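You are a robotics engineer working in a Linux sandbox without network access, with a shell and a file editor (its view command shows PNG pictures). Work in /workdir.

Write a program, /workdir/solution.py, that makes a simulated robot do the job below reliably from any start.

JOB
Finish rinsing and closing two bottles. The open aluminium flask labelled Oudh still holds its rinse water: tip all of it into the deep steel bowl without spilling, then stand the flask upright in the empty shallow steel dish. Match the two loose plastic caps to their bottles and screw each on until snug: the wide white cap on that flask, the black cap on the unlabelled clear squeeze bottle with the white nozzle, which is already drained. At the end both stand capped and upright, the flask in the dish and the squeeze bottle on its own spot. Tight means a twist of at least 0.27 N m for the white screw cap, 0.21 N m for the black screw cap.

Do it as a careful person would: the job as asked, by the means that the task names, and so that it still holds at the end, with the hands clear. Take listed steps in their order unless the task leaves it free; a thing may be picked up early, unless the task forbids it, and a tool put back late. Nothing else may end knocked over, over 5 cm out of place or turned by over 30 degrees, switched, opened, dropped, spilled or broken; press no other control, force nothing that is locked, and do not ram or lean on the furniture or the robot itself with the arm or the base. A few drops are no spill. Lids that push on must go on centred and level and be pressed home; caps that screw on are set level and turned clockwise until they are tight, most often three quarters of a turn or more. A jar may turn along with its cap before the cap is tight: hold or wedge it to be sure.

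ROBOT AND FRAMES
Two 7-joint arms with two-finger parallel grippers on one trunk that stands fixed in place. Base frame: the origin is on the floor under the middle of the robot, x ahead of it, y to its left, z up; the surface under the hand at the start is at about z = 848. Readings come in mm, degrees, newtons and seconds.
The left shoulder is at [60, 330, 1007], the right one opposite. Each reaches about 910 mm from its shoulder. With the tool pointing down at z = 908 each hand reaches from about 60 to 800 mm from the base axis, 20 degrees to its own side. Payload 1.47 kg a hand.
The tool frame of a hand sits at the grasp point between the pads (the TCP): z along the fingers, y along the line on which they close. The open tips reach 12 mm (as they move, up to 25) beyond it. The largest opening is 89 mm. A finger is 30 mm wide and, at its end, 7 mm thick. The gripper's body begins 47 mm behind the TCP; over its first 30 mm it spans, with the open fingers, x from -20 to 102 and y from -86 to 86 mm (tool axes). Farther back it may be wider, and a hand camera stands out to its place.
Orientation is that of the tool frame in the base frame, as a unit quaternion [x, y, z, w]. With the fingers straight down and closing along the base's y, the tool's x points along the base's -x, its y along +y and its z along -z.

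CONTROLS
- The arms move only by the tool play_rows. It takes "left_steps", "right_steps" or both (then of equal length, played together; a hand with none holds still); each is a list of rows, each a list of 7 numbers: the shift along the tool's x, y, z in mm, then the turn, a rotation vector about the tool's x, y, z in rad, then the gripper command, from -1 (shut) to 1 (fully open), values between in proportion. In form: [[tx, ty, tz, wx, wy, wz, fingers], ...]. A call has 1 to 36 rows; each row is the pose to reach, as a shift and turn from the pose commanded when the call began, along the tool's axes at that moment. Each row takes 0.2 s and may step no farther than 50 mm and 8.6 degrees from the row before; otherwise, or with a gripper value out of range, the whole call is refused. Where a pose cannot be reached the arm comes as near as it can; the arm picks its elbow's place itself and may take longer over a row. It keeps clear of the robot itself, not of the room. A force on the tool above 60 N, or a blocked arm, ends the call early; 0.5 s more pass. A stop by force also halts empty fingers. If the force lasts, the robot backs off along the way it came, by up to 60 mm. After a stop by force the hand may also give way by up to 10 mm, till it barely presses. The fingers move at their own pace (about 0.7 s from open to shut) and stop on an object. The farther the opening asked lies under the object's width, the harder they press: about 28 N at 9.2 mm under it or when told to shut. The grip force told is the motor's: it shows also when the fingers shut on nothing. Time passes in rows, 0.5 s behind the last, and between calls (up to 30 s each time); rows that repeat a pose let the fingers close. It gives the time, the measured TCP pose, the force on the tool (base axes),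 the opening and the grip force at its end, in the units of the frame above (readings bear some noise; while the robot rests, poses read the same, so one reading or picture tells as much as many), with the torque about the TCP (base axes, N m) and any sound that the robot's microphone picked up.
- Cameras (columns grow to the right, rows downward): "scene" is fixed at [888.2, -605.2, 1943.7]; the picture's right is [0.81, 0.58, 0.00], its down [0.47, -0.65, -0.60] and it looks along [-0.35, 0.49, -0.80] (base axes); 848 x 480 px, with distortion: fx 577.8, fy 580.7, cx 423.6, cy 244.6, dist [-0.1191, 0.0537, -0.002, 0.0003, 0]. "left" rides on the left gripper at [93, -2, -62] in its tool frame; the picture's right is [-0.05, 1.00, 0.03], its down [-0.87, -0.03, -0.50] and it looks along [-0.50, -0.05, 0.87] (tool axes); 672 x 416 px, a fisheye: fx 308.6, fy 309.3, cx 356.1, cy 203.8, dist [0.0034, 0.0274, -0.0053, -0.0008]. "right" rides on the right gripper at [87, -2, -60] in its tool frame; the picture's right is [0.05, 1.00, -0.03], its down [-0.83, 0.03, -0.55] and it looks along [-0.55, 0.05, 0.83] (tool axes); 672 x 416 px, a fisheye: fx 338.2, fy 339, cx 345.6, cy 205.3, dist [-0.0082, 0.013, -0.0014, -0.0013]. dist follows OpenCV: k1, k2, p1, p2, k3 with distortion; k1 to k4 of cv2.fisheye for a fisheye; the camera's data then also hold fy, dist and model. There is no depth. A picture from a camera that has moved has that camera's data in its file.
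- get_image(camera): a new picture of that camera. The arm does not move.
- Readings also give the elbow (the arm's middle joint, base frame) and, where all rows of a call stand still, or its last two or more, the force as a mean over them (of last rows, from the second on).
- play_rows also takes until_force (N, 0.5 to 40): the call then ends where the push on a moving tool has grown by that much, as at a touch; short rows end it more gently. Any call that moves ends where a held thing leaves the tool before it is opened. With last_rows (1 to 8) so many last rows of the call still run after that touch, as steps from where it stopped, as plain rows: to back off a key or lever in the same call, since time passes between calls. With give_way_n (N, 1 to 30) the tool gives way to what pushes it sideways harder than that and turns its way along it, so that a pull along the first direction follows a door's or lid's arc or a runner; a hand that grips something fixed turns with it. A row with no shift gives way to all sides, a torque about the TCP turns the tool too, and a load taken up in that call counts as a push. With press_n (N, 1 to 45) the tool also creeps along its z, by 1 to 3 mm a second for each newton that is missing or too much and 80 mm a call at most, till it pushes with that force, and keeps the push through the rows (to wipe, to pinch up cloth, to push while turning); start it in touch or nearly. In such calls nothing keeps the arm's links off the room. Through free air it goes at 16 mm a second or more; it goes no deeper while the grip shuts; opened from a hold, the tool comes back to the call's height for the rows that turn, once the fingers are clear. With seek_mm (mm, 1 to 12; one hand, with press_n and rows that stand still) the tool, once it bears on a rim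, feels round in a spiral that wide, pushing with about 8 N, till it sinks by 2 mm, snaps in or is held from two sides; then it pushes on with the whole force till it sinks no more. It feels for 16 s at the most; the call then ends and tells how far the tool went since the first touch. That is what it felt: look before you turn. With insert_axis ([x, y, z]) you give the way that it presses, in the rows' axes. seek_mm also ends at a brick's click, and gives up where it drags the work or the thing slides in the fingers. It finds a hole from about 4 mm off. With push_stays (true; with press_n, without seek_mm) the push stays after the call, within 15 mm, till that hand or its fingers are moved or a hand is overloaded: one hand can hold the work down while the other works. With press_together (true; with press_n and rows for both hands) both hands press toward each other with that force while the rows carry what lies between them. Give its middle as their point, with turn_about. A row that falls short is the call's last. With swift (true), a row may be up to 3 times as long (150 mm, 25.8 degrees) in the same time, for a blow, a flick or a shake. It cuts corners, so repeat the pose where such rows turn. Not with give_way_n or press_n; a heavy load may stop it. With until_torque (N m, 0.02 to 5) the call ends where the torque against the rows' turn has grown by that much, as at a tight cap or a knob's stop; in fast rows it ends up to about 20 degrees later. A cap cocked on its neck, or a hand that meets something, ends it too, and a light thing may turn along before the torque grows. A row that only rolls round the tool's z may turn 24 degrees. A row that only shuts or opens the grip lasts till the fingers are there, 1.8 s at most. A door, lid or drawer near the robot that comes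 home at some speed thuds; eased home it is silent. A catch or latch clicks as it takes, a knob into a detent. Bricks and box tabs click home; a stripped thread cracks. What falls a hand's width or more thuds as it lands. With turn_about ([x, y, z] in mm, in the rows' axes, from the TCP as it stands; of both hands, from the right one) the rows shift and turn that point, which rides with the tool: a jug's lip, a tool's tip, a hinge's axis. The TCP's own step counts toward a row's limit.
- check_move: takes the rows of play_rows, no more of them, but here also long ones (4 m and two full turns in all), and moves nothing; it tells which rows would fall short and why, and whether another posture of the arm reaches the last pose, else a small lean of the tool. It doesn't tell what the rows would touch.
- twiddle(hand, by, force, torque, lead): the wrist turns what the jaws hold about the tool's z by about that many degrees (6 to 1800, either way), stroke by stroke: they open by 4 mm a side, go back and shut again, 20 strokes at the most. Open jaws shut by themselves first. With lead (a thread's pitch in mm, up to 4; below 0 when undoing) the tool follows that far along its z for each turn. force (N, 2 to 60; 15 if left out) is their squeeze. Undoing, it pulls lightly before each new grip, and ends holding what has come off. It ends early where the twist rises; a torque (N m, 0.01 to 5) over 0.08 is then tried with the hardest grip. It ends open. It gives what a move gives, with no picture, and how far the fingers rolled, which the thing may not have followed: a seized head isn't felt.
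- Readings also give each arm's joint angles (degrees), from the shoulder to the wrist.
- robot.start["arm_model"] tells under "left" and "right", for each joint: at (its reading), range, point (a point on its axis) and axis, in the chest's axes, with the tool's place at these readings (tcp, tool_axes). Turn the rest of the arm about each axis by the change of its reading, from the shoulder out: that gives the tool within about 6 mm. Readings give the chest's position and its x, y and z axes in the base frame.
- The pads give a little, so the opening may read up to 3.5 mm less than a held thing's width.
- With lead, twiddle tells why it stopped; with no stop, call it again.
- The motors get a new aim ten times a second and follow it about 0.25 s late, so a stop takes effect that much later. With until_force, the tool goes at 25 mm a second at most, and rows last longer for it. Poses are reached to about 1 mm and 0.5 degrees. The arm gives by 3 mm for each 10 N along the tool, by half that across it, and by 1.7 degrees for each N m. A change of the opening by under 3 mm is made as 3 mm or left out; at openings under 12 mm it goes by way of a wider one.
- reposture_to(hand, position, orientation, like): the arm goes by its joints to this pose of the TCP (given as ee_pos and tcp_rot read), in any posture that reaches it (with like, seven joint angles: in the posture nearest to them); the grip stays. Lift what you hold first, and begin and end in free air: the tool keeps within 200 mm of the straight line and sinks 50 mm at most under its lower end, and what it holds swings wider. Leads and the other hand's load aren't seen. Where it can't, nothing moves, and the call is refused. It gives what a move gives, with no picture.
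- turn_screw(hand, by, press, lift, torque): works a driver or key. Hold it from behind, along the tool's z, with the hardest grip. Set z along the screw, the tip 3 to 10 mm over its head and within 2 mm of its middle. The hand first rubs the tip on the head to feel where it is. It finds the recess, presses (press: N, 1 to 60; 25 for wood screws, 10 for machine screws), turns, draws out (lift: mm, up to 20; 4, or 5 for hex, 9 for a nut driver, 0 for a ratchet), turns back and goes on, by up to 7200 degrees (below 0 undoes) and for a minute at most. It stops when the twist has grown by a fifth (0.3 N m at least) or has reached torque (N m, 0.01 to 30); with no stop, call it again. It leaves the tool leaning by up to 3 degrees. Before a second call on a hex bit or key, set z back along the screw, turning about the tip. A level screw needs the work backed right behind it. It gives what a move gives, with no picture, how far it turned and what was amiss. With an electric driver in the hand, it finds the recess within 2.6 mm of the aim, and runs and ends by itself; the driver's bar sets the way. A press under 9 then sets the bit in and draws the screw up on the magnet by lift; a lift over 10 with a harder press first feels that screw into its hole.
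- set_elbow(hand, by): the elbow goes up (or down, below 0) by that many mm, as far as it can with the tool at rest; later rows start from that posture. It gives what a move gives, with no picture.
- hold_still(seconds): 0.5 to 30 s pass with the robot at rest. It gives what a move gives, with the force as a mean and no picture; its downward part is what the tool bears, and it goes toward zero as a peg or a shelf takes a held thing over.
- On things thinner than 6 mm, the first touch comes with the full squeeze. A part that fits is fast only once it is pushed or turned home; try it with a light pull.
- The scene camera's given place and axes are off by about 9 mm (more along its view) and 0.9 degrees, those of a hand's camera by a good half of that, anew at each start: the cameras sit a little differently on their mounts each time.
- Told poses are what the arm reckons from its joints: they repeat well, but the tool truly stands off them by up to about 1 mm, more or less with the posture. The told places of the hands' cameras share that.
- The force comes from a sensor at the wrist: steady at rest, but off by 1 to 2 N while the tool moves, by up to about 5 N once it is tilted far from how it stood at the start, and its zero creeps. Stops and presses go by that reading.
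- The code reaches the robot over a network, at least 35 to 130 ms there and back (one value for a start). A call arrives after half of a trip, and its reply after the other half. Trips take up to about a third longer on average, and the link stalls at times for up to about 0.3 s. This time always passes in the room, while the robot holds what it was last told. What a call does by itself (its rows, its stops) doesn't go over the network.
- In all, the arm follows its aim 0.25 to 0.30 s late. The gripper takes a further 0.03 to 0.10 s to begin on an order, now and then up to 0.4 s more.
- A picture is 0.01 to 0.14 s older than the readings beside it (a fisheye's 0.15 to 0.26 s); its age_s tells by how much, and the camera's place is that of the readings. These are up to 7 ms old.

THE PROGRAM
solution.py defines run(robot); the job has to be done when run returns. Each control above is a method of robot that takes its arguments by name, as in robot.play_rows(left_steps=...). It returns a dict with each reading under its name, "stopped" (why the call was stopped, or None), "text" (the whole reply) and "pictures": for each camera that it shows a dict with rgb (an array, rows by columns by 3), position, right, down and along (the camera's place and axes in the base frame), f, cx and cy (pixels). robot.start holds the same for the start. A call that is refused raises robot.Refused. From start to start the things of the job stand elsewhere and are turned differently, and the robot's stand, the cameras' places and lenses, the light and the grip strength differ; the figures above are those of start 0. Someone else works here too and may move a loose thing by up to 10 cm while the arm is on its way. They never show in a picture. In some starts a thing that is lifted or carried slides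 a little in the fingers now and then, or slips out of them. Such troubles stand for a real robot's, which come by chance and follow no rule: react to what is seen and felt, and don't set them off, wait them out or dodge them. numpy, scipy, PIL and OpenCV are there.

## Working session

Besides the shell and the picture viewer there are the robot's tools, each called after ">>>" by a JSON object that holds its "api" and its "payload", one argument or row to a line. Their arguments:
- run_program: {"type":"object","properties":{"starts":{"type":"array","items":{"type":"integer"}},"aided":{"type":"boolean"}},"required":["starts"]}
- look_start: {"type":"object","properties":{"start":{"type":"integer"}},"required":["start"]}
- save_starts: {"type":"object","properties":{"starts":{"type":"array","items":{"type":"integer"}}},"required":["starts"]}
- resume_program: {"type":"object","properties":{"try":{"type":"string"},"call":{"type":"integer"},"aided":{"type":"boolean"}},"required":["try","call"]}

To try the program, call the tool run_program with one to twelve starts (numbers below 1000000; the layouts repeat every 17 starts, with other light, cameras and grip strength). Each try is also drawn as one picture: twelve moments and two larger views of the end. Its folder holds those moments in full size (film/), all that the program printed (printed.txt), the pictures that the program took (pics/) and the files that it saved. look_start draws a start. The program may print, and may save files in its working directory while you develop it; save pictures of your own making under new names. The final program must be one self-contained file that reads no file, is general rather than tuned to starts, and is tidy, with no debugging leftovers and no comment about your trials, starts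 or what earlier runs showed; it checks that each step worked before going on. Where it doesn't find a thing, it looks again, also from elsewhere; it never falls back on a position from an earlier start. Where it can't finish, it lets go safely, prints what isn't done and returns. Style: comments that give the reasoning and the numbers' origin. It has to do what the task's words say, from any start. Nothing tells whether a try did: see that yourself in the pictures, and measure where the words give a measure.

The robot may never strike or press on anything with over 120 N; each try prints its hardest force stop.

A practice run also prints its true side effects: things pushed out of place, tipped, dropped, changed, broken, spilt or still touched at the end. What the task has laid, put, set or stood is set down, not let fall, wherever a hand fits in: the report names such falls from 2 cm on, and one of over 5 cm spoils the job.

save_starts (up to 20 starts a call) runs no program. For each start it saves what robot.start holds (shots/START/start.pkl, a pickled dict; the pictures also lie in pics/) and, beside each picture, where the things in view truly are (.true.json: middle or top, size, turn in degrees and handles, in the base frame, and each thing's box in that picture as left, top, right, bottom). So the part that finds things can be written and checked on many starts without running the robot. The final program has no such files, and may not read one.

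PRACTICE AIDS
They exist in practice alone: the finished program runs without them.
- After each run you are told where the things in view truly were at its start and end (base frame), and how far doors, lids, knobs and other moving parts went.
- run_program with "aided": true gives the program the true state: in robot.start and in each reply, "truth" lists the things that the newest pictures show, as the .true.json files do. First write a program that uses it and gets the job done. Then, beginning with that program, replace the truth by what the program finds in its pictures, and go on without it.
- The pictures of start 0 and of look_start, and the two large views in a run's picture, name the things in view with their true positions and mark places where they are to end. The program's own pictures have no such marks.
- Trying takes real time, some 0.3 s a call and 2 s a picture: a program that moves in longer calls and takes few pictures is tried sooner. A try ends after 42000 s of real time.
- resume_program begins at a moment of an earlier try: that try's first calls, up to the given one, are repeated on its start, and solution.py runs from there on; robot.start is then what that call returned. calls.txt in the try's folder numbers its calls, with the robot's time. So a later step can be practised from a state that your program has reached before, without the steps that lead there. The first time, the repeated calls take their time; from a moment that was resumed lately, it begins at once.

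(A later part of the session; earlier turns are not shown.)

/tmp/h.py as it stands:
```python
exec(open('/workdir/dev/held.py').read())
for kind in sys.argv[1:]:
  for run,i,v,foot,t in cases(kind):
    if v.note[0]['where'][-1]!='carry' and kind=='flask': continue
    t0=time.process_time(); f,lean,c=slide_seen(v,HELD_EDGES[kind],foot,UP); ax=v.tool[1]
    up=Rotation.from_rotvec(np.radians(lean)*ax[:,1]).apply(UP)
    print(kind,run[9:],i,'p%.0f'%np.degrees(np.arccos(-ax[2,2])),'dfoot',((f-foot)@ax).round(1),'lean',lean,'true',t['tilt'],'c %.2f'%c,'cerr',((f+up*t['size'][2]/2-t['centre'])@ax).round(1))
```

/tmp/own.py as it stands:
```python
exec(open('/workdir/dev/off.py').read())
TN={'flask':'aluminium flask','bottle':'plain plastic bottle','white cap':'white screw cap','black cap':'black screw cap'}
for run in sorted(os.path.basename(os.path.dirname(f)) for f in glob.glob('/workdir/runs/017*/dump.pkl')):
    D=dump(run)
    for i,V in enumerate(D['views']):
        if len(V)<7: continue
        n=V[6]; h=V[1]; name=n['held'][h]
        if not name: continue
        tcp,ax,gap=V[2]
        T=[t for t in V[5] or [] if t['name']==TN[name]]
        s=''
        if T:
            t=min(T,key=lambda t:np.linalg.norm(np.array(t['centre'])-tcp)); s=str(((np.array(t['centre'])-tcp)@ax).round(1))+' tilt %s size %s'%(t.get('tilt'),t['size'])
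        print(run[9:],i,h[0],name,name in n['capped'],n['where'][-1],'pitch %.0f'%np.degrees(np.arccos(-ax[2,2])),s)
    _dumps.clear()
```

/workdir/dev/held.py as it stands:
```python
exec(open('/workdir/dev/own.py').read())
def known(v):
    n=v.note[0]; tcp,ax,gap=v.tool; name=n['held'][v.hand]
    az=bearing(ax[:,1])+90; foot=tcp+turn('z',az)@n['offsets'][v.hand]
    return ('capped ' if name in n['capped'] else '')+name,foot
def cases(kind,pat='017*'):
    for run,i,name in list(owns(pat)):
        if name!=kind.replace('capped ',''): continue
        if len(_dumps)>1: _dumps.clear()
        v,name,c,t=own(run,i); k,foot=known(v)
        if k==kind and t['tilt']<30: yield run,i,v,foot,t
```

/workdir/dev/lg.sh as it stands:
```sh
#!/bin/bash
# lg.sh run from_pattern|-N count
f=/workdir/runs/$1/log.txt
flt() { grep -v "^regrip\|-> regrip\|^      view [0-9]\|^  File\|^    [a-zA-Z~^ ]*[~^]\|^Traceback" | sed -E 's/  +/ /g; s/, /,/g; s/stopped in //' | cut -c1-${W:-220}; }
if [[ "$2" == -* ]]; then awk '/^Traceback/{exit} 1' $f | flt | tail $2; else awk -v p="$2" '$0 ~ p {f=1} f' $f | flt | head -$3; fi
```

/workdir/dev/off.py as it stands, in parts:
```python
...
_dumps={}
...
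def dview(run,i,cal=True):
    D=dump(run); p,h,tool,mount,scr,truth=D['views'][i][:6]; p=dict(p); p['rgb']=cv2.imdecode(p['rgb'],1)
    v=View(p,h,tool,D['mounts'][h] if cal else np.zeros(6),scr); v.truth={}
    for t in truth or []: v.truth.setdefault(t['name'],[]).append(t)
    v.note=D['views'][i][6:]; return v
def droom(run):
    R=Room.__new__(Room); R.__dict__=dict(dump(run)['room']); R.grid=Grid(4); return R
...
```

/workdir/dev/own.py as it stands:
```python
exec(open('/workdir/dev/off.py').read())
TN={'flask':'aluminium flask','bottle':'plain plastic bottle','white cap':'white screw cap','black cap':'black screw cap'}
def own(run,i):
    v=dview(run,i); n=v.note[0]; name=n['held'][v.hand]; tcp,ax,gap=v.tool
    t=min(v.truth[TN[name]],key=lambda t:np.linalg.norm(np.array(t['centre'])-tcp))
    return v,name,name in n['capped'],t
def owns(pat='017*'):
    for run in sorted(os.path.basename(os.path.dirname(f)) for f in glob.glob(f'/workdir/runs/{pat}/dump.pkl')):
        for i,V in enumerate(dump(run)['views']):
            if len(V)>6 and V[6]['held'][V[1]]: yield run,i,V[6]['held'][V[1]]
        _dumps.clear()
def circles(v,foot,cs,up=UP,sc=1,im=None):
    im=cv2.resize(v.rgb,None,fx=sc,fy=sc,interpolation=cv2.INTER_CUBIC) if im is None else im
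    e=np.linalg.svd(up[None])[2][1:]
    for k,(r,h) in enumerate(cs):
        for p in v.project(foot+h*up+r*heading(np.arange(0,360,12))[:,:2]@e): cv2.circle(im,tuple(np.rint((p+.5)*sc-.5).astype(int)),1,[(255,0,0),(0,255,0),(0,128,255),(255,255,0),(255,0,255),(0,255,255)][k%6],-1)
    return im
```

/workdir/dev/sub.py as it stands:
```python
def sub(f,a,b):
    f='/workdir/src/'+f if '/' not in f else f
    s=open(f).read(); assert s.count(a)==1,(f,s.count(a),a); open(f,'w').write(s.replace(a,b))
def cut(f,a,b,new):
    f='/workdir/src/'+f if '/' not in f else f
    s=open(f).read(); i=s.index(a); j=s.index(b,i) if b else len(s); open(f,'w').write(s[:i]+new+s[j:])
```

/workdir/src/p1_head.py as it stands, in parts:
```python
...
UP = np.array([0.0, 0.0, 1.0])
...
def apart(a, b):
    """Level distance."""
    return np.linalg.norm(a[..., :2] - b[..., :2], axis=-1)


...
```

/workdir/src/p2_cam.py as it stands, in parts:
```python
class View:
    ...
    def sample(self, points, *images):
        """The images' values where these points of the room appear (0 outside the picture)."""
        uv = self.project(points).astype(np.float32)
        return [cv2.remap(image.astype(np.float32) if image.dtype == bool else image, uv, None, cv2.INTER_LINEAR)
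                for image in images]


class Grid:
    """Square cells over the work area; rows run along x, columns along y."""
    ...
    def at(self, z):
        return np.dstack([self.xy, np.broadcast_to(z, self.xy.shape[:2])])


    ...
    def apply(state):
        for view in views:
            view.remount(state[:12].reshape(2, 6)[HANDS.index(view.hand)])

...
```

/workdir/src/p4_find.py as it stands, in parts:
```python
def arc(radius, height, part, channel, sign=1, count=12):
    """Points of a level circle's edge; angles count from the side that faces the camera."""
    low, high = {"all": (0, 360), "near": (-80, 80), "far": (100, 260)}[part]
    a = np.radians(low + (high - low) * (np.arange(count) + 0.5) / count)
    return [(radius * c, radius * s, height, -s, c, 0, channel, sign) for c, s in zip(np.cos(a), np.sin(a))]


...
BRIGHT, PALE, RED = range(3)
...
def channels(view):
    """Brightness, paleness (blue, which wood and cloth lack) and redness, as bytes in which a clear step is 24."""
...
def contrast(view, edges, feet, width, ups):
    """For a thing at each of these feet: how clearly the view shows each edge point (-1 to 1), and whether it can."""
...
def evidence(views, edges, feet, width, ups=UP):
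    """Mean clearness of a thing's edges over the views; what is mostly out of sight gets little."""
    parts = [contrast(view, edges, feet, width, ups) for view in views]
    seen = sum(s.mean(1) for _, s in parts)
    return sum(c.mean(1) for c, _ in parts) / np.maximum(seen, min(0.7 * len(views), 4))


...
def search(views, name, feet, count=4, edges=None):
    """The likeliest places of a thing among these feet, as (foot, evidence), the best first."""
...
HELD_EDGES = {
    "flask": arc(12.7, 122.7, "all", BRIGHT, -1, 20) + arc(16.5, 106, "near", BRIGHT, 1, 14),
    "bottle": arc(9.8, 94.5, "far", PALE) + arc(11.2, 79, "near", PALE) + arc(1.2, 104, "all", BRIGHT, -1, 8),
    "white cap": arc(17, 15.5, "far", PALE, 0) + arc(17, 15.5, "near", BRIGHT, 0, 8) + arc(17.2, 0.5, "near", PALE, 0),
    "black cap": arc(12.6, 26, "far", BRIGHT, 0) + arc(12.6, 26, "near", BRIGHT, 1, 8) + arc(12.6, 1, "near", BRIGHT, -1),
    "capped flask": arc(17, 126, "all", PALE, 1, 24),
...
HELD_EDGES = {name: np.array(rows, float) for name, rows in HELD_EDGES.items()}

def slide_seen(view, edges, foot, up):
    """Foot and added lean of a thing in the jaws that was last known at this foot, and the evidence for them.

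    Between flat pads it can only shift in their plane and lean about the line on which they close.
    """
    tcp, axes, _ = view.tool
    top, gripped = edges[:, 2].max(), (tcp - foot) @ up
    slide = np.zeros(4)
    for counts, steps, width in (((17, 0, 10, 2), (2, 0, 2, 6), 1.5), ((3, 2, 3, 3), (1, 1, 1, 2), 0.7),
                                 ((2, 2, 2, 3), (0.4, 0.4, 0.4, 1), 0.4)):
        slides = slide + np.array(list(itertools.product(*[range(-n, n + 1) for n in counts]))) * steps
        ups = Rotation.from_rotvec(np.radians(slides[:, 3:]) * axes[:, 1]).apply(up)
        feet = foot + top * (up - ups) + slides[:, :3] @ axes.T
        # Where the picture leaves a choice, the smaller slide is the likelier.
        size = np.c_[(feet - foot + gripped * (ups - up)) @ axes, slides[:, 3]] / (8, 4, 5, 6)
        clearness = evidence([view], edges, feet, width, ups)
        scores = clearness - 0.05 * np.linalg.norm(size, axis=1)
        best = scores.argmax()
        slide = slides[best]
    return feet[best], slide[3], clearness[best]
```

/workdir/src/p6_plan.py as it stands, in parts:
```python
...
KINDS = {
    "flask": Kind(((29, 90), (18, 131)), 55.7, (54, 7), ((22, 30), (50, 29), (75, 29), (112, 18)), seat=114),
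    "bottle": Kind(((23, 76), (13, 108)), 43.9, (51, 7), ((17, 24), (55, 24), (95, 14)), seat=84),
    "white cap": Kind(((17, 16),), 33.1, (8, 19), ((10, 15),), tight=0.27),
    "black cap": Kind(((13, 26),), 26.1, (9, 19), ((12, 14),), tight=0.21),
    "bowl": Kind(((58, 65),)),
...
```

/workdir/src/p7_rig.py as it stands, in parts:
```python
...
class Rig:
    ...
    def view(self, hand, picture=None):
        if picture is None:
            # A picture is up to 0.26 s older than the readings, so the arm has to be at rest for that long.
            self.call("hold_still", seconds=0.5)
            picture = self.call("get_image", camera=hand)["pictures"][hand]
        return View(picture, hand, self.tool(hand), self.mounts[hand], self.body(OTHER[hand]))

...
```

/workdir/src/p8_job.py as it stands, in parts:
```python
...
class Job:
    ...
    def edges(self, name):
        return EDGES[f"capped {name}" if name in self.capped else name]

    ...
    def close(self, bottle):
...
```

```bash
cd /workdir && cat > /tmp/e.py <<'EOF'
exec(open('/workdir/dev/sub.py').read())
cut('p4_find.py','def slide_seen(',None,'''def past_the_top(view, edges, feet, ups):
    """Which edge points the thing's own top leaves in sight: narrower edges are seen through it, others round it."""
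    (x, y, height), radius = edges[:, :3].T, np.linalg.norm(edges[:, :2], axis=1)
    rim, sight = radius[height.argmax()], view.place - feet
    share = (height.max() - height) / ((sight * ups).sum(1, keepdims=True) - height)
    passing = np.hypot(x + share * (np.linalg.norm(np.cross(sight, ups), axis=1, keepdims=True) - x), y - share * y)
    return (share == 0) | np.where(radius < rim - 0.05, passing < rim - 0.7, passing > rim + 1.7)


def slide_seen(view, edges, foot, up):
    """Foot and added lean of a thing in the jaws that was last known at this foot, and the evidence for them.

    Between flat pads it can only shift in their plane and lean about the line on which they close.
    """
    tcp, axes, _ = view.tool
    top, gripped = edges[:, 2].max(), (tcp - foot) @ up
    slide = np.zeros(4)
    for counts, steps, width in (((17, 0, 10, 2), (2, 0, 2, 6), 1.5), ((3, 2, 3, 7), (1, 1, 1, 2), 0.7),
                                 ((2, 2, 2, 3), (0.4, 0.4, 0.4, 1), 0.4)):
        slides = slide + np.array(list(itertools.product(*[range(-n, n + 1) for n in counts]))) * steps
        ups = Rotation.from_rotvec(np.radians(slides[:, 3:]) * axes[:, 1]).apply(up)
        feet = foot + top * (up - ups) + slides[:, :3] @ axes.T
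        clear, seen = contrast(view, edges, feet, width, ups)
        # What is hidden speaks neither for nor against; where the picture leaves a choice, the smaller slide wins.
        clearness = np.where(seen & past_the_top(view, edges, feet, ups), clear, 0.4).mean(1)
        size = np.c_[(feet - foot + gripped * (ups - up)) @ axes, slides[:, 3]] / (8, 4, 5, 6)
        best = np.argmax(clearness - 0.03 * np.linalg.norm(size, axis=1))
        slide = slides[best]
    return feet[best], slide[3], clearness[best]
''')
sub('p4_find.py','''arc(16.5, 106, "near", BRIGHT, 1, 14),''','''arc(16.5, 106, "all", BRIGHT, 1, 20) + arc(12.6, 106, "all", BRIGHT, 1, 20),''')
EOF
python /tmp/e.py; cat > /tmp/t.py <<'EOF'
exec(open('/workdir/dev/held.py').read())
# tune each circle on the unslid views, with the lip fitted first
C=[]
for run,i,v,foot,t in cases('flask'):
    if t['tilt']>1 or run.endswith('12') and i>19: continue
    lip=np.array(arc(12.7,122.7,'all',BRIGHT,-1,20)); 
    off=np.array(list(itertools.product(*[np.arange(-2.4,2.5,.3)]*3))); sc=evidence([v],lip,foot+off,0.4); C.append((v,foot+off[sc.argmax()])); 
    print(off[sc.argmax()][2].round(1),end=' ')
print()
for rs,hs in ((np.arange(15.5,18,.25),np.arange(102,111,.5)),(np.arange(11.6,12.64,.25),np.arange(100,111,.5))):
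    M=np.zeros((len(rs),len(hs)))
    for a,r in enumerate(rs):
        for b,h in enumerate(hs):
            E=np.array(arc(12.7,122.7,'all',BRIGHT,-1,2)+arc(r,h,'all',BRIGHT,1,20)); s=n=0
            for v,f in C:
                c,seen=contrast(v,E,f[None],0.4,UP); m=(seen&past_the_top(v,E,f[None],UP[None]))[0,2:]; s+=c[0,2:][m].sum(); n+=m.sum()
            M[a,b]=s/n
    print(hs); print(np.c_[rs,M])
EOF
python /tmp/t.py
```

```text
-0.0 -0.0 -0.3 -0.0 -0.3 -0.3 -0.9 -0.3 0.6 0.6 -1.5 -0.9 -0.0 -0.9 -0.9 -0.3 0.3 -1.5 -0.6 -1.2 -0.9 -0.9 -0.9 -0.6 -0.6 -0.9 -0.0 0.3 -0.3 -0.3 -0.6 -0.3 -0.3 -0.9 -0.6 -1.8 -0.3 -0.3 -0.0 -0.0 0.3 -0.3 0.9 0.9 -0.9 0.3 -0.3 -0.3 0.3 -1.2 -0.3 -0.9 -0.0 -0.6 -0.6 -0.9 1.2 0.9 
[102.  102.5 103.  103.5 104.  104.5 105.  105.5 106.  106.5 107.  107.5 108.  108.5 109.  109.5 110.  110.5]
[[15.5   0.07  0.07  0.08  0.1   0.08  0.05  0.   -0.06 -0.1  -0.1  -0.1  -0.1  -0.09 -0.1  -0.1  -0.05 -0.02  0.  ]
 [15.75  0.11  0.1   0.11  0.12  0.12  0.1   0.06 -0.01 -0.05 -0.07 -0.07 -0.03  0.01  0.    0.    0.05  0.09  0.12]
 [16.    0.14  0.14  0.15  0.17  0.19  0.19  0.15  0.1   0.06  0.05  0.06  0.13  0.18  0.17  0.18  0.19  0.23  0.24]
 [16.25  0.19  0.21  0.23  0.25  0.29  0.32  0.32  0.3   0.27  0.25  0.26  0.3   0.34  0.31  0.33  0.31  0.31  0.3 ]
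 [16.5   0.26  0.3   0.33  0.36  0.4   0.44  0.46  0.47  0.47  0.45  0.46  0.47  0.45  0.42  0.41  0.35  0.33  0.31]
 [16.75  0.3   0.34  0.37  0.41  0.45  0.51  0.56  0.6   0.63  0.6   0.58  0.55  0.51  0.48  0.44  0.36  0.32  0.29]
 [17.    0.32  0.36  0.39  0.43  0.47  0.53  0.6   0.67  0.7   0.67  0.62  0.55  0.47  0.41  0.36  0.28  0.22  0.17]
 [17.25  0.35  0.35  0.35  0.37  0.4   0.46  0.54  0.61  0.63  0.58  0.52  0.42  0.32  0.27  0.24  0.18  0.13  0.09]
 [17.5   0.3   0.3   0.3   0.3   0.29  0.3   0.36  0.41  0.45  0.43  0.38  0.29  0.21  0.17  0.16  0.14  0.11  0.08]
 [17.75  0.22  0.2   0.18  0.18  0.18  0.18  0.21  0.25  0.27  0.27  0.25  0.2   0.15  0.12  0.12  0.1   0.09  0.06]]
[100.  100.5 101.  101.5 102.  102.5 103.  103.5 104.  104.5 105.  105.5 106.  106.5 107.  107.5 108.  108.5 109.  109.5 110.  110.5]
[[11.6   0.03  0.03  0.04  0.05  0.05  0.05  0.06  0.06  0.06  0.08  0.08  0.08  0.08  0.09  0.14  0.2   0.25  0.27  0.31  0.33  0.33  0.3 ]
 [11.85  0.03  0.04  0.05  0.05  0.06  0.06  0.06  0.07  0.07  0.08  0.08  0.09  0.13  0.18  0.26  0.32  0.36  0.39  0.4   0.39  0.36  0.31]
 [12.1   0.05  0.06  0.06  0.07  0.08  0.09  0.09  0.09  0.1   0.11  0.14  0.19  0.27  0.37  0.45  0.48  0.49  0.48  0.45  0.41  0.36  0.31]
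 [12.35  0.06  0.08  0.08  0.09  0.1   0.1   0.11  0.12  0.14  0.19  0.27  0.38  0.49  0.57  0.58  0.56  0.51  0.47  0.42  0.35  0.31  0.26]
 [12.6   0.1   0.12  0.12  0.13  0.13  0.13  0.15  0.2   0.28  0.39  0.51  0.61  0.67  0.66  0.61  0.53  0.44  0.36  0.28  0.22  0.18  0.14]]
```

```bash
cd /workdir && sed -i 's/arc(16.5, 106, "all", BRIGHT, 1, 20)/arc(17, 106, "all", BRIGHT, 1, 20)/' src/p4_find.py && python /tmp/h.py flask | awk '{print}' | grep -v "lean 0.0 true [01]\|lean -\?1.0 true [01]"; python /tmp/h.py "capped flask" bottle "capped bottle" "black cap" "white cap"
```

```text
flask 12 26 p58 dfoot [-26.8   0.4   8.5] lean -2.0 true 4 c 0.55 cerr [-4.3  2.2 -1.3]
flask 12 27 p58 dfoot [-18.5   0.4  18.4] lean 7.0 true 7 c 0.65 cerr [1.3 2.5 0.2]
flask 13 22 p67 dfoot [-3.  0. -5.] lean -3.0 true 0 c 0.64 cerr [-1.2 -0.3 -2. ]
flask 13 26 p67 dfoot [-2.2 -0.4 -3. ] lean -2.0 true 0 c 0.62 cerr [-1.  -0.4 -2. ]
flask 13 27 p67 dfoot [-2.2 -0.6 -3.4] lean -2.0 true 0 c 0.64 cerr [-0.2 -0.8 -1.7]
flask 14 22 p67 dfoot [-2.8 -0.4 -3.8] lean -2.0 true 0 c 0.63 cerr [-1.2  0.1  0.1]
flask 4 36 p58 dfoot [-1.6  0.4  1.5] lean 4.0 true 4 c 0.59 cerr [ 1.2  0.7 -1. ]
flask 6 27 p58 dfoot [-5.1  1.   2. ] lean 3.0 true 4 c 0.53 cerr [-0.8  1.  -0.1]
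capped flask 10 38 p84 dfoot [-0.4  0.  -0.2] lean 0.0 true 1 c 0.75 cerr [-0.4 -0.2  0.4]
capped flask 14 43 p85 dfoot [-0.4 -0.4  1.4] lean 1.0 true 0 c 0.73 cerr [-0.6 -0.3  2.7]
capped flask 14 46 p58 dfoot [-0.8 -0.   0.4] lean 0.0 true 0 c 0.69 cerr [-0.4 -0.2  1.9]
capped flask 14 47 p58 dfoot [-0.4 -0.4  0.8] lean 0.0 true 0 c 0.69 cerr [-0.4 -0.3  2. ]
capped flask 14 48 p58 dfoot [-0.4 -0.   0.6] lean 0.0 true 0 c 0.69 cerr [-0.7  0.9  1.5]
bottle 10 41 p58 dfoot [ 0.6  0.4 -0.6] lean 0.0 true 0 c 0.83 cerr [-0.5 -0.  -0.9]
bottle 10 42 p58 dfoot [ 0.8  0.6 -0.8] lean 0.0 true 0 c 0.81 cerr [-0.  -0.7 -0.8]
bottle 10 43 p58 dfoot [ 2.4  0.6 -0.3] lean 1.0 true 1 c 0.81 cerr [ 1.  -0.2 -0.8]
bottle 10 51 p84 dfoot [-1.   0.6  4. ] lean 2.0 true 0 c 0.90 cerr [-0.9 -0.2  1.1]
bottle 10 57 p84 dfoot [-0.9  0.6  5.6] lean 3.0 true 0 c 0.66 cerr [-0.9 -0.2  1.9]
bottle 14 51 p84 dfoot [ 0.9 -0.4  3.8] lean 3.0 true 0 c 0.83 cerr [0.7 0.2 1.8]
bottle 14 57 p84 dfoot [-0.  -0.4  0. ] lean 0.0 true 0 c 0.60 cerr [0.1 0.2 0.4]
capped bottle 14 58 p84 dfoot [ 0.2 -0.  -1.2] lean -1.0 true 0 c 0.82 cerr [ 0.4  0.4 -0.2]
black cap 10 46 p24 dfoot [-0.6 -0.4  0.2] lean 1.0 true 0 c 0.56 cerr [-0.6 -0.3  1. ]
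black cap 10 47 p24 dfoot [-1.8 -0.   1.4] lean 1.0 true 0 c 0.62 cerr [-1.7 -0.3  2.2]
black cap 10 48 p24 dfoot [-0.8  0.4  0.4] lean 1.0 true 0 c 0.72 cerr [-0.5  0.3  1.7]
black cap 10 53 p0 dfoot [-0.6 -0.4  1. ] lean 0.0 true 0 c 0.70 cerr [1.2 0.7 0.6]
black cap 10 54 p0 dfoot [-1.6 -0.   1.6] lean 0.0 true 0 c 0.66 cerr [-0.3  0.7  1.4]
black cap 10 55 p1 dfoot [-1.7  0.4  1.2] lean -1.0 true 0 c 0.47 cerr [1.1 0.1 0.7]
black cap 10 56 p0 dfoot [-0.  -0.2  0.6] lean 0.0 true 0 c 0.54 cerr [ 2.  -0.4  0.1]
black cap 14 53 p0 dfoot [ 1.   0.4 -0. ] lean 0.0 true 0 c 0.67 cerr [-0.1  1.   0.8]
black cap 14 54 p0 dfoot [ 0.9 -0.4 -0. ] lean -1.0 true 0 c 0.45 cerr [-0.2  0.3  0.9]
black cap 14 55 p0 dfoot [ 0.1 -0.6  1.4] lean 1.0 true 0 c 0.54 cerr [-1.9  0.2  2. ]
black cap 14 56 p0 dfoot [-0.3 -0.6  1.4] lean 1.0 true 0 c 0.51 cerr [-2.1 -0.4  1.8]
white cap 0 38 p0 dfoot [0.4 0.4 0. ] lean 0.0 true 0 c 0.70 cerr [-0.1  0.1 -0.3]
white cap 0 39 p0 dfoot [-0.5  0.4  0.6] lean -1.0 true 0 c 0.57 cerr [-0.5 -0.2  0.4]
white cap 0 40 p0 dfoot [ 0.2 -0.   0.4] lean 0.0 true 0 c 0.52 cerr [ 0.9 -0.4 -0.1]
white cap 0 41 p0 dfoot [-0.3  0.4  0.4] lean -1.0 true 0 c 0.62 cerr [ 0.1 -0.1  0.3]
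white cap 10 33 p0 dfoot [-0.6  0.   0.6] lean 0.0 true 0 c 0.65 cerr [0.2 0.7 0.2]
white cap 10 34 p0 dfoot [-0.6 -0.4  1. ] lean 0.0 true 0 c 0.57 cerr [-0.2 -0.1  0.4]
white cap 10 35 p0 dfoot [-0.6 -0.6  0.6] lean 0.0 true 0 c 0.56 cerr [-0.1 -0.1  0.2]
white cap 10 36 p0 dfoot [-1.3 -0.4  1. ] lean -1.0 true 0 c 0.57 cerr [-1.2 -0.7  0.9]
white cap 13 38 p0 dfoot [-1.   0.   1.4] lean 0.0 true 0 c 0.66 cerr [-0.4 -0.3  0.2]
white cap 13 39 p0 dfoot [-0.6 -0.   1.6] lean 0.0 true 0 c 0.60 cerr [ 0.6 -0.4  0.9]
white cap 13 40 p0 dfoot [-1.  -0.4  1.4] lean 0.0 true 0 c 0.54 cerr [ 0.3 -0.1  0.8]
white cap 13 41 p0 dfoot [0.5 0.4 0.4] lean 1.0 true 1 c 0.57 cerr [ 1.5  0.4 -0.9]
white cap 14 38 p0 dfoot [-0.6 -0.4  1. ] lean 0.0 true 0 c 0.66 cerr [-0.7  0.2  0.5]
white cap 14 39 p0 dfoot [-0.2 -0.4  0.6] lean 0.0 true 0 c 0.62 cerr [0.5 0.9 0.9]
white cap 14 40 p0 dfoot [-1.7 -0.4  1.4] lean -1.0 true 0 c 0.57 cerr [-2.4  0.2  1.1]
white cap 14 41 p0 dfoot [ 0.2 -0.   0.4] lean 0.0 true 0 c 0.62 cerr [-1.3  0.1  0.3]
white cap 4 39 p12 dfoot [-2.  -0.   2.6] lean 0.0 true 0 c 0.68 cerr [-1.   0.6  2.5]
white cap 4 40 p12 dfoot [-1.3  0.4  2.3] lean 1.0 true 1 c 0.68 cerr [-0.4  0.8  2.4]
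white cap 4 41 p12 dfoot [-0.6 -0.4  0.9] lean 3.0 true 3 c 0.59 cerr [-0.5 -0.2  1.7]
white cap 4 46 p0 dfoot [-0.3  1.  -0.6] lean -1.0 true 0 c 0.64 cerr [0.2 1.4 0.2]
white cap 4 47 p0 dfoot [-0.3  0.6 -0.6] lean -1.0 true 0 c 0.58 cerr [-0.3  0.9  0.2]
white cap 4 48 p0 dfoot [-0.3  0.4 -0.6] lean -1.0 true 0 c 0.50 cerr [ 0.3  0.5 -0.3]
white cap 4 49 p0 dfoot [-0.1  0.4 -0.6] lean -1.0 true 0 c 0.52 cerr [ 0.5  0.1 -0.1]
white cap 6 38 p0 dfoot [-1.3  0.   1.4] lean -1.0 true 0 c 0.62 cerr [0.3 0.6 1.1]
white cap 6 39 p0 dfoot [-0.4  0.   0.4] lean 0.0 true 0 c 0.55 cerr [ 1.4  0.8 -0.1]
white cap 6 40 p0 dfoot [-1.1  0.4  0.8] lean -1.0 true 1 c 0.57 cerr [0.5 0.7 0.7]
white cap 6 41 p0 dfoot [0.  0.6 0.6] lean 0.0 true 1 c 0.66 cerr [ 0.9  0.9 -0.3]
```

```bash
cd /workdir && cat > /tmp/h2.py <<'EOF'
exec(open('/workdir/dev/held.py').read())
rng=np.random.default_rng(0)
for kind in HELD_EDGES:
  errs=[]
  for run,i,v,foot,t in cases(kind):
    if t['tilt']>1 or run.endswith('12') and i>19 or v.note[0]['where'][-1]=='seat_cap' and 'cap' not in kind[-3:]: continue
    tcp,ax,_=v.tool
    for k in range(1 if kind=='flask' else 3):
        big='cap' not in kind[-3:]
        a=rng.uniform(-10,10); sh=ax@[rng.uniform(-3,14) if big else rng.uniform(-6,6),0,rng.uniform(-4,1)]; R=Rotation.from_rotvec(np.radians(a)*ax[:,1]); piv=tcp+ax[:,2]*(7 if big else 17)
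        f0=piv+R.apply(foot-piv)+sh; t0=time.process_time()
        f,lean,c=slide_seen(v,HELD_EDGES[kind],f0,R.apply(UP)); errs.append((np.linalg.norm(f0-foot),np.linalg.norm(f-foot),abs(lean+a),time.process_time()-t0))
  e=np.array(errs); print(kind,len(e),'median',np.median(e,0),'p90',np.percentile(e,90,0),'max',e.max(0))
EOF
python /tmp/h2.py
```

```text
flask 52 median [9.14 1.82 0.77 0.15] p90 [13.37  3.88  2.07  0.16] max [18.84  6.56  3.05  0.18]
bottle 15 median [8.9  1.87 1.17 0.07] p90 [14.73  5.15  3.44  0.08] max [18.72 36.51 26.57  0.08]
white cap 78 median [3.6  1.42 0.57 0.07] p90 [5.9  2.85 2.81 0.08] max [7.41 5.06 7.94 0.08]
black cap 33 median [3.24 1.44 0.78 0.07] p90 [6.16 2.47 2.34 0.08] max [7.36 5.77 8.43 0.09]
capped flask 15 median [8.4  3.73 1.87 0.05] p90 [11.21  8.93  4.81  0.05] max [12.3  13.28  6.54  0.06]
capped bottle 3 median [8.61 0.58 0.22 0.08] p90 [9.88 0.84 0.29 0.08] max [10.2   0.91  0.3   0.09]
```

```bash
cd /workdir && W=170 dev/lg.sh 017_start10 -26 | sed -E 's/ q \[[^]]*\]//'; echo; W=170 dev/lg.sh 017_start13 -12 | sed -E 's/ q \[[^]]*\]//'
```

```text
seat_cap right bottle
 246 t578 play_r r [463.5 79.5 858.3] yaw -47.8 F [-0.5,1.2,0.7] T [-0.17,-0.07,0.0] g 25.9 
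 247 t580 hold_s r [463.6 79.5 858.7] yaw -47.8 F [-0.5,1.0,0.6] T [-0.14,-0.07,0.0] g 25.9 
 TRUE black screw cap [462.0,81.0,846.0] foot [833.0,859.0] yaw -180.0 tilt 0
 249 t582 hold_s r [463.6 79.5 858.6] yaw -47.8 F [-0.5,0.9,0.7] T [-0.13,-0.07,0.0] g 25.9 
 251 t586 play_r r [463.7 79.7 840.9] yaw -47.8 F [-0.5,0.9,1.3] T [-0.11,-0.08,0.0] g 25.9 {'until_force': 3} row 15 (right hand): the force on
 252 t596 play_r r [465. 78.2 830.9] yaw -48.0 F [-0.3,0.9,1.4] T [-0.18,-0.03,0.02] g 25.9 {'press_n': 8,'seek_mm': 4} row 2 (right hand): it s
tighten right black cap
 253 t602 play_r r [463.5 78.5 830.2] yaw 232.0 F [-3.7,-0.3,4.0] T [-0.21,0.11,0.02] g 25.9 {'press_n': 4,'until_torque': 0.2} 
 254 t604 play_r r [463.2 78.3 830.2] yaw 231.8 F [-0.5,0.9,0.7] T [-0.12,-0.07,0.0] g 36.0 
 255 t608 play_r r [467.2 78.1 829.7] yaw -47.9 F [-0.4,0.9,0.8] T [-0.14,-0.06,-0.01] g 36.0 
 256 t609 hold_s r [467. 78.1 829.5] yaw -47.9 F [-0.5,1.0,0.7] T [-0.15,-0.07,-0.01] g 36.0 
 257 t611 play_r r [466.7 77.9 829.7] yaw -47.9 F [-2.0,-0.1,1.0] T [-0.19,0.01,-0.01] g 25.2 
 258 t616 play_r r [464.7 79.1 829.1] yaw 232.0 F [-6.4,-1.3,3.9] T [-0.24,0.07,0.03] g 25.2 {'press_n': 4,'until_torque': 0.2} 
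 259 t619 play_r r [464.3 78.7 829.1] yaw 232.0 F [-0.7,0.9,0.8] T [-0.14,-0.1,-0.01] g 36.4 
 260 t622 play_r r [467.7 77.9 829.9] yaw -48.0 F [-0.6,0.8,0.8] T [-0.12,-0.08,0.0] g 36.4 
 261 t624 hold_s r [467.6 78. 829.8] yaw -48.1 F [-0.5,0.9,0.8] T [-0.14,-0.07,-0.01] g 36.4 
 262 t626 play_r r [467.2 77.7 829.7] yaw -48.2 F [-2.4,-0.4,1.1] T [-0.21,-0.03,0.0] g 25.6 
 263 t631 play_r r [464.8 78.7 828.5] yaw 232.7 F [-7.2,-0.9,4.0] T [-0.22,0.14,0.03] g 25.6 {'press_n': 4,'until_torque': 0.2} 
 264 t633 play_r r [463.9 78.4 828.8] yaw 232.7 F [-0.6,0.6,0.8] T [-0.08,-0.08,0.0] g 35.5 
 265 t637 play_r r [468.8 77.7 830.1] yaw -48.7 F [-0.5,0.8,0.6] T [-0.12,-0.07,-0.01] g 35.5 
 266 t638 hold_s r [468.8 77.7 830. ] yaw -48.7 F [-0.6,0.8,0.7] T [-0.12,-0.07,0.0] g 35.5 
 267 t640 play_r r [468.3 77.3 829.9] yaw -48.6 F [-2.7,-0.8,1.4] T [-0.2,-0.02,0.0] g 25.9 
 268 t646 play_r r [465.3 78.6 829.1] yaw 232.6 F [-8.0,-1.1,4.9] T [-0.21,0.04,0.03] g 25.9 {'press_n': 4,'until_torque': 0.2} 
 269 t648 play_r r [464. 78.2 829.2] yaw 232.3 F [-0.7,1.0,0.9] T [-0.15,-0.1,-0.01] g 36.0 
 270 t652 play_r r [470. 78. 829.9] yaw -48.3 F [-0.6,0.9,0.7] T [-0.13,-0.08,-0.01] g 36.0 

 158 t342 play_r l [448.1 104.2 973.4] yaw 261.9 F [-0.3,0.1,-0.5] T [0.0,-0.06,-0.01] g 43.2 
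 159 t346 play_r l [449.1 106.1 971.1] yaw -17.9 F [-0.4,0.0,-0.3] T [0.01,-0.08,-0.01] g 43.2 
 160 t347 hold_s l [449.2 106.2 971.1] yaw -18.1 F [-0.4,-0.1,-0.4] T [0.02,-0.07,0.0] g 43.2 
 161 t349 play_r l [448.7 105.9 971.5] yaw -18.1 F [-1.0,-2.0,-0.3] T [-0.09,0.01,0.0] g 33.1 
 162 t355 play_r l [448.8 104.3 970.8] yaw 261.9 F [-3.4,-2.1,4.0] T [-0.16,0.07,0.01] g 33.1 {'press_n': 4,'until_torque': 0.2} 
 163 t357 play_r l [448.1 104.2 971. ] yaw 261.9 F [0.0,0.1,-0.5] T [0.0,-0.01,-0.01] g 43.2 
 164 t361 play_r l [449.3 108. 971. ] yaw -17.7 F [-0.2,0.3,-0.5] T [-0.02,-0.05,-0.01] g 43.2 
 165 t363 hold_s l [449.3 107.9 971.2] yaw -17.8 F [-0.1,0.3,-0.5] T [-0.02,-0.04,0.01] g 43.2 
 166 t365 play_r l [448.7 105.8 971.6] yaw -18.1 F [-1.9,-2.6,1.2] T [-0.02,-0.01,0.01] g 33.7 
 167 t370 play_r l [448.9 104.7 970.7] yaw 262.3 F [-3.2,-2.5,3.7] T [-0.26,0.04,0.01] g 33.1 {'press_n': 4,'until_torque': 0.2} 
 168 t372 play_r l [448.2 104.3 971.1] yaw 262.3 F [-0.2,0.0,-0.2] T [0.01,-0.05,0.0] g 43.6 
 169 t376 play_r l [450.5 108.6 970.5] yaw -18.1 F [-0.2,0.3,-0.2] T [-0.04,-0.04,0.01] g 43.6 
```

```bash
cd /workdir && grep -l twiddle runs/*/calls.txt; for r in runs/01[5-7]_*; do [ -f $r/log.txt ] || continue; awk -v r=$(basename $r) '/^tighten/{f=1; printf "\n%s %s: ", r, $3} /^(let_go|Traceback|take)/{f=0} f && /until_torque/{match($0,/yaw [-0-9.]+/); y=substr($0,RSTART+4,RLENGTH-4); match($0,/T \[[^]]*\]/); split(substr($0,RSTART+3,RLENGTH-4),a,", "); printf "[%s%.0f %s] ", ($0~/torque grew/?"S":""), y, a[3]} f && /hold_s/{match($0,/T \[[^]]*\]/); split(substr($0,RSTART+3,RLENGTH-4),a,", "); printf "%s ", a[3]}' $r/log.txt; done
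```

```text
015_start1 white: [268 0.0] -0.01 [268 0.0] -0.01 [268 0.0] -0.01 [S-42 0.05] -0.02 0.34 0.67 -0.01 
015_start1 black: [220 0.02] 0.0 [220 0.01] 0.0 [220 0.02] 0.0 [220 0.01] 0.0 [220 0.01] 0.0 [S250 0.1] 0.0 0.2 0.53 -0.01 
015_start3 white: [229 0.0] 0.0 [229 0.02] 0.0 [229 0.01] 0.0 [S-81 0.02] 0.0 0.39 0.76 0.0 
015_start3 black: [265 0.02] 0.01 [265 0.03] 0.01 [265 0.02] 0.01 [265 0.03] 0.01 [265 0.02] 0.01 [S-66 -0.02] 0.02 0.08 0.26 0.53 0.01 
016_start2 white: [52 0.02] 0.0 [52 0.02] 0.01 [52 0.01] 0.0 [S103 0.04] 0.01 0.24 0.5 0.0 
016_start2 black: [-83 0.03] 0.01 [-83 0.03] 0.01 [-83 0.03] 0.02 [-83 0.03] 0.02 [S-5 -0.1] 0.02 0.06 0.05 0.07 0.06 0.06 0.06 0.03 0.04 0.05 0.05 0.07 0.09 0.1 0.12 0.14 0.13 0.14 0.15 0.18 0.15 0.13 0.14 0.15 0.14 0.15 0.11 0.11 0.14 0.15 0.15 0.15 0.15 0.17 0.22 0.23 0.25 0.26 0.27 0.32 0.26 0.24 0.25 0.24 0.21 0.22 0.24 0.25 0.26 0.27 0.27 
016_start5 white: [259 0.01] 0.0 [259 0.01] 0.0 [259 0.01] 0.0 [S-52 0.01] 0.0 0.07 0.33 0.67 0.0 
016_start5 black: [220 0.03] 0.0 [220 0.01] 0.01 [220 0.03] 0.01 [220 0.03] 0.01 [220 0.03] 0.02 [S-63 -0.13] 0.01 0.09 0.08 0.09 0.07 0.06 0.05 0.05 0.05 0.07 0.07 0.09 0.1 0.13 0.14 0.16 0.18 0.2 0.23 0.24 0.21 0.2 0.22 0.23 0.21 0.23 0.23 0.24 0.24 0.27 0.28 0.28 0.29 0.36 
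016_start7 white: [232 0.03] 0.0 [233 0.03] 0.0 [232 0.02] 0.0 [S-79 0.05] 0.01 0.38 0.71 0.0 
016_start7 black: [241 0.01] 0.0 [241 0.01] 0.0 [241 0.01] -0.01 [241 0.01] 0.0 [241 0.0] 0.0 [S-89 0.1] 0.0 0.31 0.61 0.0 
016_start8 white: [223 -0.01] -0.02 [223 0.0] -0.01 [223 -0.01] -0.01 [S-86 0.01] 0.0 0.01 0.27 0.61 -0.01 
016_start8 black: [238 -0.02] -0.03 [238 -0.01] -0.02 [238 0.0] -0.03 [238 -0.02] -0.03 [238 -0.02] -0.03 [S268 0.0] -0.02 -0.02 -0.02 0.05 0.3 0.41 -0.03 
016_start9 white: [259 0.01] 0.0 [259 0.03] 0.0 [259 0.0] -0.01 [S-52 0.07] -0.02 0.28 0.63 0.0 
016_start9 black: [220 0.0] 0.0 [220 -0.01] 0.0 [220 0.0] 0.0 [220 0.0] -0.01 [220 0.01] 0.0 [S-90 -0.05] -0.01 0.02 0.03 0.03 0.02 0.04 0.04 0.05 0.04 0.05 0.04 0.05 0.06 0.05 0.21 0.54 
017_start0 white: [265 0.04] 0.0 [265 0.05] 0.01 [265 0.03] 0.01 [S-31 -0.15] 0.01 0.16 0.22 0.23 0.24 0.27 0.27 0.28 0.28 0.31 0.31 0.33 0.33 
017_start10 white: [34 0.03] -0.01 [34 0.01] -0.01 [34 0.01] 0.01 [S81 -0.02] 0.0 0.23 0.46 0.0 
017_start10 black: [232 0.02] -0.01 [232 0.03] -0.01 [233 0.03] 0.0 [233 0.03] 
017_start13 white: [262 0.02] 0.0 [262 0.01] 0.01 [262 0.01] 
017_start14 white: [268 0.02] 0.02 [268 0.03] 0.02 [268 0.03] 0.01 [S-41 0.04] 0.01 0.12 0.41 0.59 0.02 
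017_start14 black: [223 0.01] 0.0 [223 0.01] 0.01 [223 0.01] 0.0 [223 0.01] 0.01 [223 0.01] 0.01 [S260 0.03] 0.01 0.2 0.36 0.01 
017_start4 white: [S-16 -0.03] 0.0 0.01 -0.01 0.0 0.03 0.01 0.03 0.02 0.02 0.04 0.02 0.01 0.04 
017_start6 white: [241 0.0] -0.01 [241 0.0] -0.01 [241 -0.01] 0.0 [S-72 -0.02] -0.01 0.04 0.17 0.41 0.42 0.42 0.39 0.39 0.35 0.22 0.22 0.21 0.22 
```

```bash
cd /workdir && for r in 017_start0 017_start13 017_start10 017_start6; do echo $r; W=150 dev/lg.sh $r "^take" 42 | sed -E 's/ q \[[^]]*\]//' | grep "hold_s\|check" | cut -c1-130; done; ls runs/017_start13 runs/017_start13/film; cat runs/017_start13/*.txt | grep -i -m5 "spil\|drop"
```

```text
017_start0
 56 t106 hold_s l [665.8 169.2 902.5] yaw -60.1 F [0.9,1.7,-0.6] T [-0.22,0.03,-0.2] g 88.8 
 60 t112 hold_s l [700. 107.8 777.4] yaw -60.1 F [0.4,2.1,-0.9] T [-0.27,-0.02,-0.19] g 57.1 
 62 t115 hold_s l [700. 107.8 777.4] yaw -60.1 F [0.5,2.0,-0.5] T [-0.24,0.02,-0.19] g 57.1 
 65 t124 hold_s l [700. 107.2 896.7] yaw -59.8 F [0.9,2.0,-1.5] T [-0.25,0.01,-0.21] g 57.1 
 68 t129 hold_s l [652.4 -17.8 897.8] yaw -75.0 F [1.0,1.9,-1.9] T [-0.3,0.05,-0.18] g 57.1 
 70 t131 hold_s l [652.4 -17.8 897.8] yaw -75.0 F [0.6,1.7,-1.6] T [-0.25,0.02,-0.12] g 57.1 
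 72 check every row is in reach
 76 t154 hold_s l [692. -9.9 918.1] yaw 172.7 F [1.8,1.5,-0.2] T [-0.05,0.05,-0.27] g 57.1 
 77 t155 hold_s l [692. -9.9 918.1] yaw 172.7 F [1.6,1.6,0.0] T [-0.05,0.08,-0.28] g 57.1 
 79 t158 hold_s r [ 661.5 -327.7 1097.7] yaw 79.8 F [-2.3,-1.7,2.6] T [-0.29,-0.04,-0.28] g 88.8 
 84 t173 hold_s l [652.3 -17.6 932.3] yaw -75.0 F [0.5,1.7,-1.5] T [-0.29,0.0,-0.12] g 57.1 
 87 t180 hold_s l [810.4 101.8 932. ] yaw -59.9 F [0.7,1.9,-1.2] T [-0.27,0.0,-0.19] g 57.1 
017_start13
 56 t82 hold_s l [653.6 150. 887. ] yaw -60.1 F [-0.9,0.3,-0.5] T [-0.1,-0.1,0.07] g 88.7 
 60 t89 hold_s l [689.1 87.7 763.3] yaw -60.1 F [-0.7,0.1,-0.5] T [-0.11,-0.08,0.06] g 57.6 
 62 t91 hold_s l [689.1 87.7 763.3] yaw -60.1 F [-0.7,-0.1,-0.7] T [-0.1,-0.09,0.07] g 57.6 
 65 t98 hold_s l [688.8 87.3 883.1] yaw -60.0 F [-0.7,-0.2,-1.5] T [-0.1,-0.11,0.08] g 57.6 
 68 t104 hold_s l [598.7 -86. 883.2] yaw -74.6 F [-0.7,0.1,-1.4] T [-0.12,-0.09,0.08] g 57.6 
 70 t106 hold_s l [598.7 -86. 883.2] yaw -74.6 F [-0.6,-0.1,-1.5] T [-0.13,-0.08,0.06] g 57.6 
 72 check every row is in reach
 76 t132 hold_s l [640.1 -99.7 931.1] yaw 143.2 F [-0.9,-0.1,-0.9] T [-0.06,-0.1,0.07] g 57.6 
 77 t133 hold_s l [640.1 -99.7 931.1] yaw 143.2 F [-0.9,-0.1,-0.9] T [-0.07,-0.12,0.09] g 57.6 
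 79 t136 hold_s r [ 645.9 -281.1 1084.5] yaw 80.1 F [-0.2,0.8,-1.4] T [0.14,-0.04,-0.07] g 88.7 
 84 t153 hold_s l [598.2 -86.1 917.4] yaw -75.0 F [-0.8,-0.1,-1.4] T [-0.13,-0.09,0.07] g 57.6 
 87 t160 hold_s l [796.1 63.4 917.9] yaw -59.9 F [-1.0,-0.1,-1.0] T [-0.08,-0.11,0.11] g 57.6 
017_start10
 56 t88 hold_s r [491.4 -42.4 904.1] yaw -47.9 F [-1.3,1.3,-0.1] T [-0.11,-0.14,0.03] g 88.8 
 60 t97 hold_s r [538.7 -94.9 779.1] yaw -47.9 F [-1.1,1.6,0.1] T [-0.12,-0.11,-0.02] g 55.9 
 62 t99 hold_s r [538.7 -94.9 779.1] yaw -47.9 F [-1.1,1.6,0.0] T [-0.13,-0.11,-0.01] g 55.9 
 65 t105 hold_s r [538.8 -95. 899. ] yaw -48.4 F [-1.1,1.5,-0.9] T [-0.13,-0.12,-0.02] g 55.9 
 68 t112 hold_s r [625.5 74.7 899.6] yaw -33.0 F [-0.7,1.3,-0.8] T [-0.1,-0.07,-0.08] g 55.9 
 70 t114 hold_s r [625.5 74.7 899.6] yaw -33.0 F [-0.9,1.4,-0.9] T [-0.12,-0.09,-0.08] g 55.9 
 72 check every row is in reach
 76 t140 hold_s r [638.7 29.7 919.4] yaw 147.3 F [-1.7,2.2,-0.3] T [0.0,-0.02,-0.12] g 55.9 
 77 t142 hold_s r [638.7 29.7 919.4] yaw 147.3 F [-1.6,2.0,-0.4] T [-0.01,-0.04,-0.1] g 55.9 
 79 t144 hold_s l [ 598. 352.9 1100.6] yaw 260.0 F [0.1,-0.5,-0.1] T [-0.01,0.01,-0.03] g 88.8 
 84 t162 hold_s r [625.1 75.4 934.8] yaw -33.2 F [-0.7,1.4,-0.4] T [-0.1,-0.08,-0.08] g 55.9 
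 87 t170 hold_s r [431. -73.5 934.8] yaw -62.9 F [-1.6,1.7,-0.4] T [-0.13,-0.15,0.09] g 55.9 
017_start6
 56 t108 hold_s r [714.4 -49.2 901.2] yaw 96.1 F [-0.6,-0.1,0.1] T [0.02,-0.05,-0.07] g 88.8 
 60 t115 hold_s r [707. 22.5 776.3] yaw 96.1 F [-0.1,-0.1,0.1] T [0.0,-0.01,-0.01] g 56.0 
 62 t117 hold_s r [707. 22.5 776.3] yaw 96.1 F [-0.3,-0.4,0.3] T [0.01,-0.04,-0.05] g 56.0 
 65 t128 hold_s r [707.1 21.5 896.1] yaw 96.0 F [-0.4,0.2,-0.7] T [0.01,-0.02,-0.06] g 56.0 
 68 t133 hold_s r [ 630. -148.7 895.2] yaw 65.7 F [-0.4,-0.1,-0.6] T [0.02,-0.02,-0.04] g 56.0 
 70 t136 hold_s r [ 630. -148.7 895.2] yaw 65.7 F [-0.3,0.0,-0.6] T [0.02,-0.01,-0.03] g 56.0 
 72 check every row is in reach
 76 t158 hold_s r [ 635. -185.7 916.5] yaw 118.3 F [-0.2,0.3,-0.5] T [0.0,-0.01,0.01] g 56.0 
 77 t160 hold_s r [ 635. -185.7 916.5] yaw 118.3 F [-0.3,0.2,-0.6] T [-0.02,-0.02,0.03] g 56.0 
 79 t162 hold_s l [ 650.2 288.3 1096.2] yaw -80.1 F [0.3,0.2,-0.3] T [-0.03,0.02,-0.06] g 88.8 
 83 t175 hold_s r [ 629. -148.9 929.6] yaw 65.8 F [-0.5,0.0,-0.3] T [0.01,-0.02,-0.05] g 56.0 
runs/017_start13:
calls.txt
dump.pkl
film
film.png
log.txt
pics
printed.txt
solution.py

runs/017_start13/film:
00_0s.png
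01_17s.png
02_39s.png
03_56s.png
04_80s.png
05_98s.png
06_126s.png
07_151s.png
08_216s.png
09_256s.png
10_319s.png
11_376s.png
```

```bash
cd /workdir && cat > /tmp/s.py <<'EOF'
exec(open('/workdir/dev/off.py').read())
def plain(views,foot):
    pts=foot+4*UP+Grid(3,(-21,-21),(22,22)).at(0); out=[]
    for v in views:
        c=v.sample(pts,channels(v))[0].reshape(-1,4)/24
        if c[:,3].min()>.99 and (v.place-foot)[2]>0.6*apart(v.place,foot): out.append(c[:,:3].std(0))
    return np.median(out,0) if out else None
for run in sys.argv[1:]:
    views=[dview(run,i) for i in range(18)]; room=droom(run); cells=room.grid.at(room.ground)
    where=room.block|ndimage.binary_dilation(room.rises>0,iterations=6); print(run,where.sum())
    for name in KINDS:
        F=search(views,name,cells[where])
        print('  ',name,' '.join('%s %.2f'%(np.rint(f).astype(int),e)+(' %s'%plain(views,f) if name=='dish' and e>.4 else '') for f,e in F[:3 if name=='dish' else 2]))
    _dumps.clear()
EOF
python /tmp/s.py 017_start0 017_start10 017_start12 016_start2 > /tmp/a.txt & python /tmp/s.py 017_start13 017_start4 016_start8 016_start7 > /tmp/b.txt; wait; cat /tmp/a.txt /tmp/b.txt
```

```text
017_start0 27460
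   flask [703 103 719] 0.81 [326 469 719] 0.20
   bottle [ 422 -152  848] 0.66 [ 564 -571  719] 0.46
   white cap [712 195 719] 0.79 [511 601 719] 0.42
   black cap [ 497 -194  848] 0.92 [713 572 719] 0.34
   bowl [638 -24 719] 0.72 [811  96 719] 0.24
   dish [814  96 719] 0.76 [0.09 0.07 0.05] [ 739 -330  719] 0.66 [0.32 0.27 0.32] [ 751 -434  719] 0.35
017_start10 23314
   flask [542 -99 721] 0.78 [761 408 721] 0.22
   bottle [853 119 850] 0.53 [746 554 721] 0.36
   white cap [ 522 -189  721] 0.73 [ 581 -617  721] 0.55
   black cap [784 170 850] 0.93 [ 874 -590  721] 0.36
   bowl [634  56 721] 0.72 [561 334 721] 0.27
   dish [433 -78 721] 0.74 [0.05 0.04 0.02] [560 335 721] 0.68 [0.25 0.28 0.3 ] [561 440 721] 0.33
017_start12 26203
   flask [718  70 715] 0.67 [ 437 -536  715] 0.21
   bottle [ 391 -122  843] 0.64 [ 427 -475  715] 0.27
   white cap [745 157 715] 0.71 [741 617 715] 0.50
   black cap [ 456 -178  843] 0.89 [ 346 -538  715] 0.34
   bowl [644 -55 715] 0.64 [935 423 715] 0.20
   dish [825  40 715] 0.67 [0.1  0.08 0.05] [ 665 -361  715] 0.59 [0.25 0.23 0.24] [952 529 715] 0.33
016_start2 23803
   flask [ 558 -152  715] 0.78 [759 545 715] 0.25
   bottle [862  74 844] 0.56 [741 510 715] 0.38
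   white cap [ 540 -242  715] 0.72 [567 354 715] 0.33
   black cap [791 123 844] 0.92 [ 639 -502  715] 0.32
   bowl [581  -9 715] 0.67 [563 281 715] 0.31
   dish [ 447 -135  715] 0.73 [0.04 0.03 0.03] [562 282 715] 0.65 [0.25 0.23 0.29] [560 388 715] 0.33
017_start13 25966
   flask [692  83 706] 0.77 [ 440 -540  706] 0.34
   bottle [ 371 -119  834] 0.68 [681  76 706] 0.29
   white cap [717 172 706] 0.76 [705 548 706] 0.58
   black cap [ 438 -172  834] 0.87 [743 564 706] 0.32
   bowl [585 -92 706] 0.64 [798  58 706] 0.23
   dish [800  58 706] 0.73 [0.09 0.08 0.04] [ 653 -348  706] 0.64 [0.3  0.24 0.23] [ 646 -453  706] 0.37
017_start4 23872
   flask [727  15 711] 0.73 [ 460 -426  711] 0.19
   bottle [ 396 -170  840] 0.66 [ 458 -442  711] 0.28
   white cap [756 102 711] 0.76 [776 503 711] 0.54
   black cap [ 460 -227  840] 0.91 [967 412 711] 0.27
   bowl [ 649 -118  711] 0.61 [833 -16 711] 0.25
   dish [834 -17 711] 0.69 [0.09 0.07 0.06] [ 666 -416  711] 0.60 [0.26 0.22 0.21] [971 471 711] 0.32
016_start8 23852
   flask [ 546 -169  707] 0.75 [772 340 707] 0.23
   bottle [861  43 836] 0.58 [759 483 707] 0.33
   white cap [ 525 -259  707] 0.71 [577 336 707] 0.34
   black cap [792  95 836] 0.91 [ 327 -585  707] 0.33
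   bowl [600 -38 707] 0.68 [571 264 707] 0.30
   dish [ 437 -147  707] 0.73 [0.05 0.04 0.03] [571 264 707] 0.68 [0.24 0.28 0.33] [574 370 707] 0.35
016_start7 26279
   flask [ 523 -149  719] 0.74 [756 357 719] 0.20
   bottle [840  60 848] 0.59 [ 532 -141  719] 0.29
   white cap [ 500 -238  719] 0.68 [ 613 -539  719] 0.33
   black cap [772 113 848] 0.87 [ 297 -563  719] 0.32
   bowl [557  21 719] 0.61 [554 283 719] 0.26
   dish [ 415 -125  719] 0.70 [0.04 0.04 0.03] [554 284 719] 0.60 [0.2  0.26 0.32] [ 313 -622  719] 0.30
```

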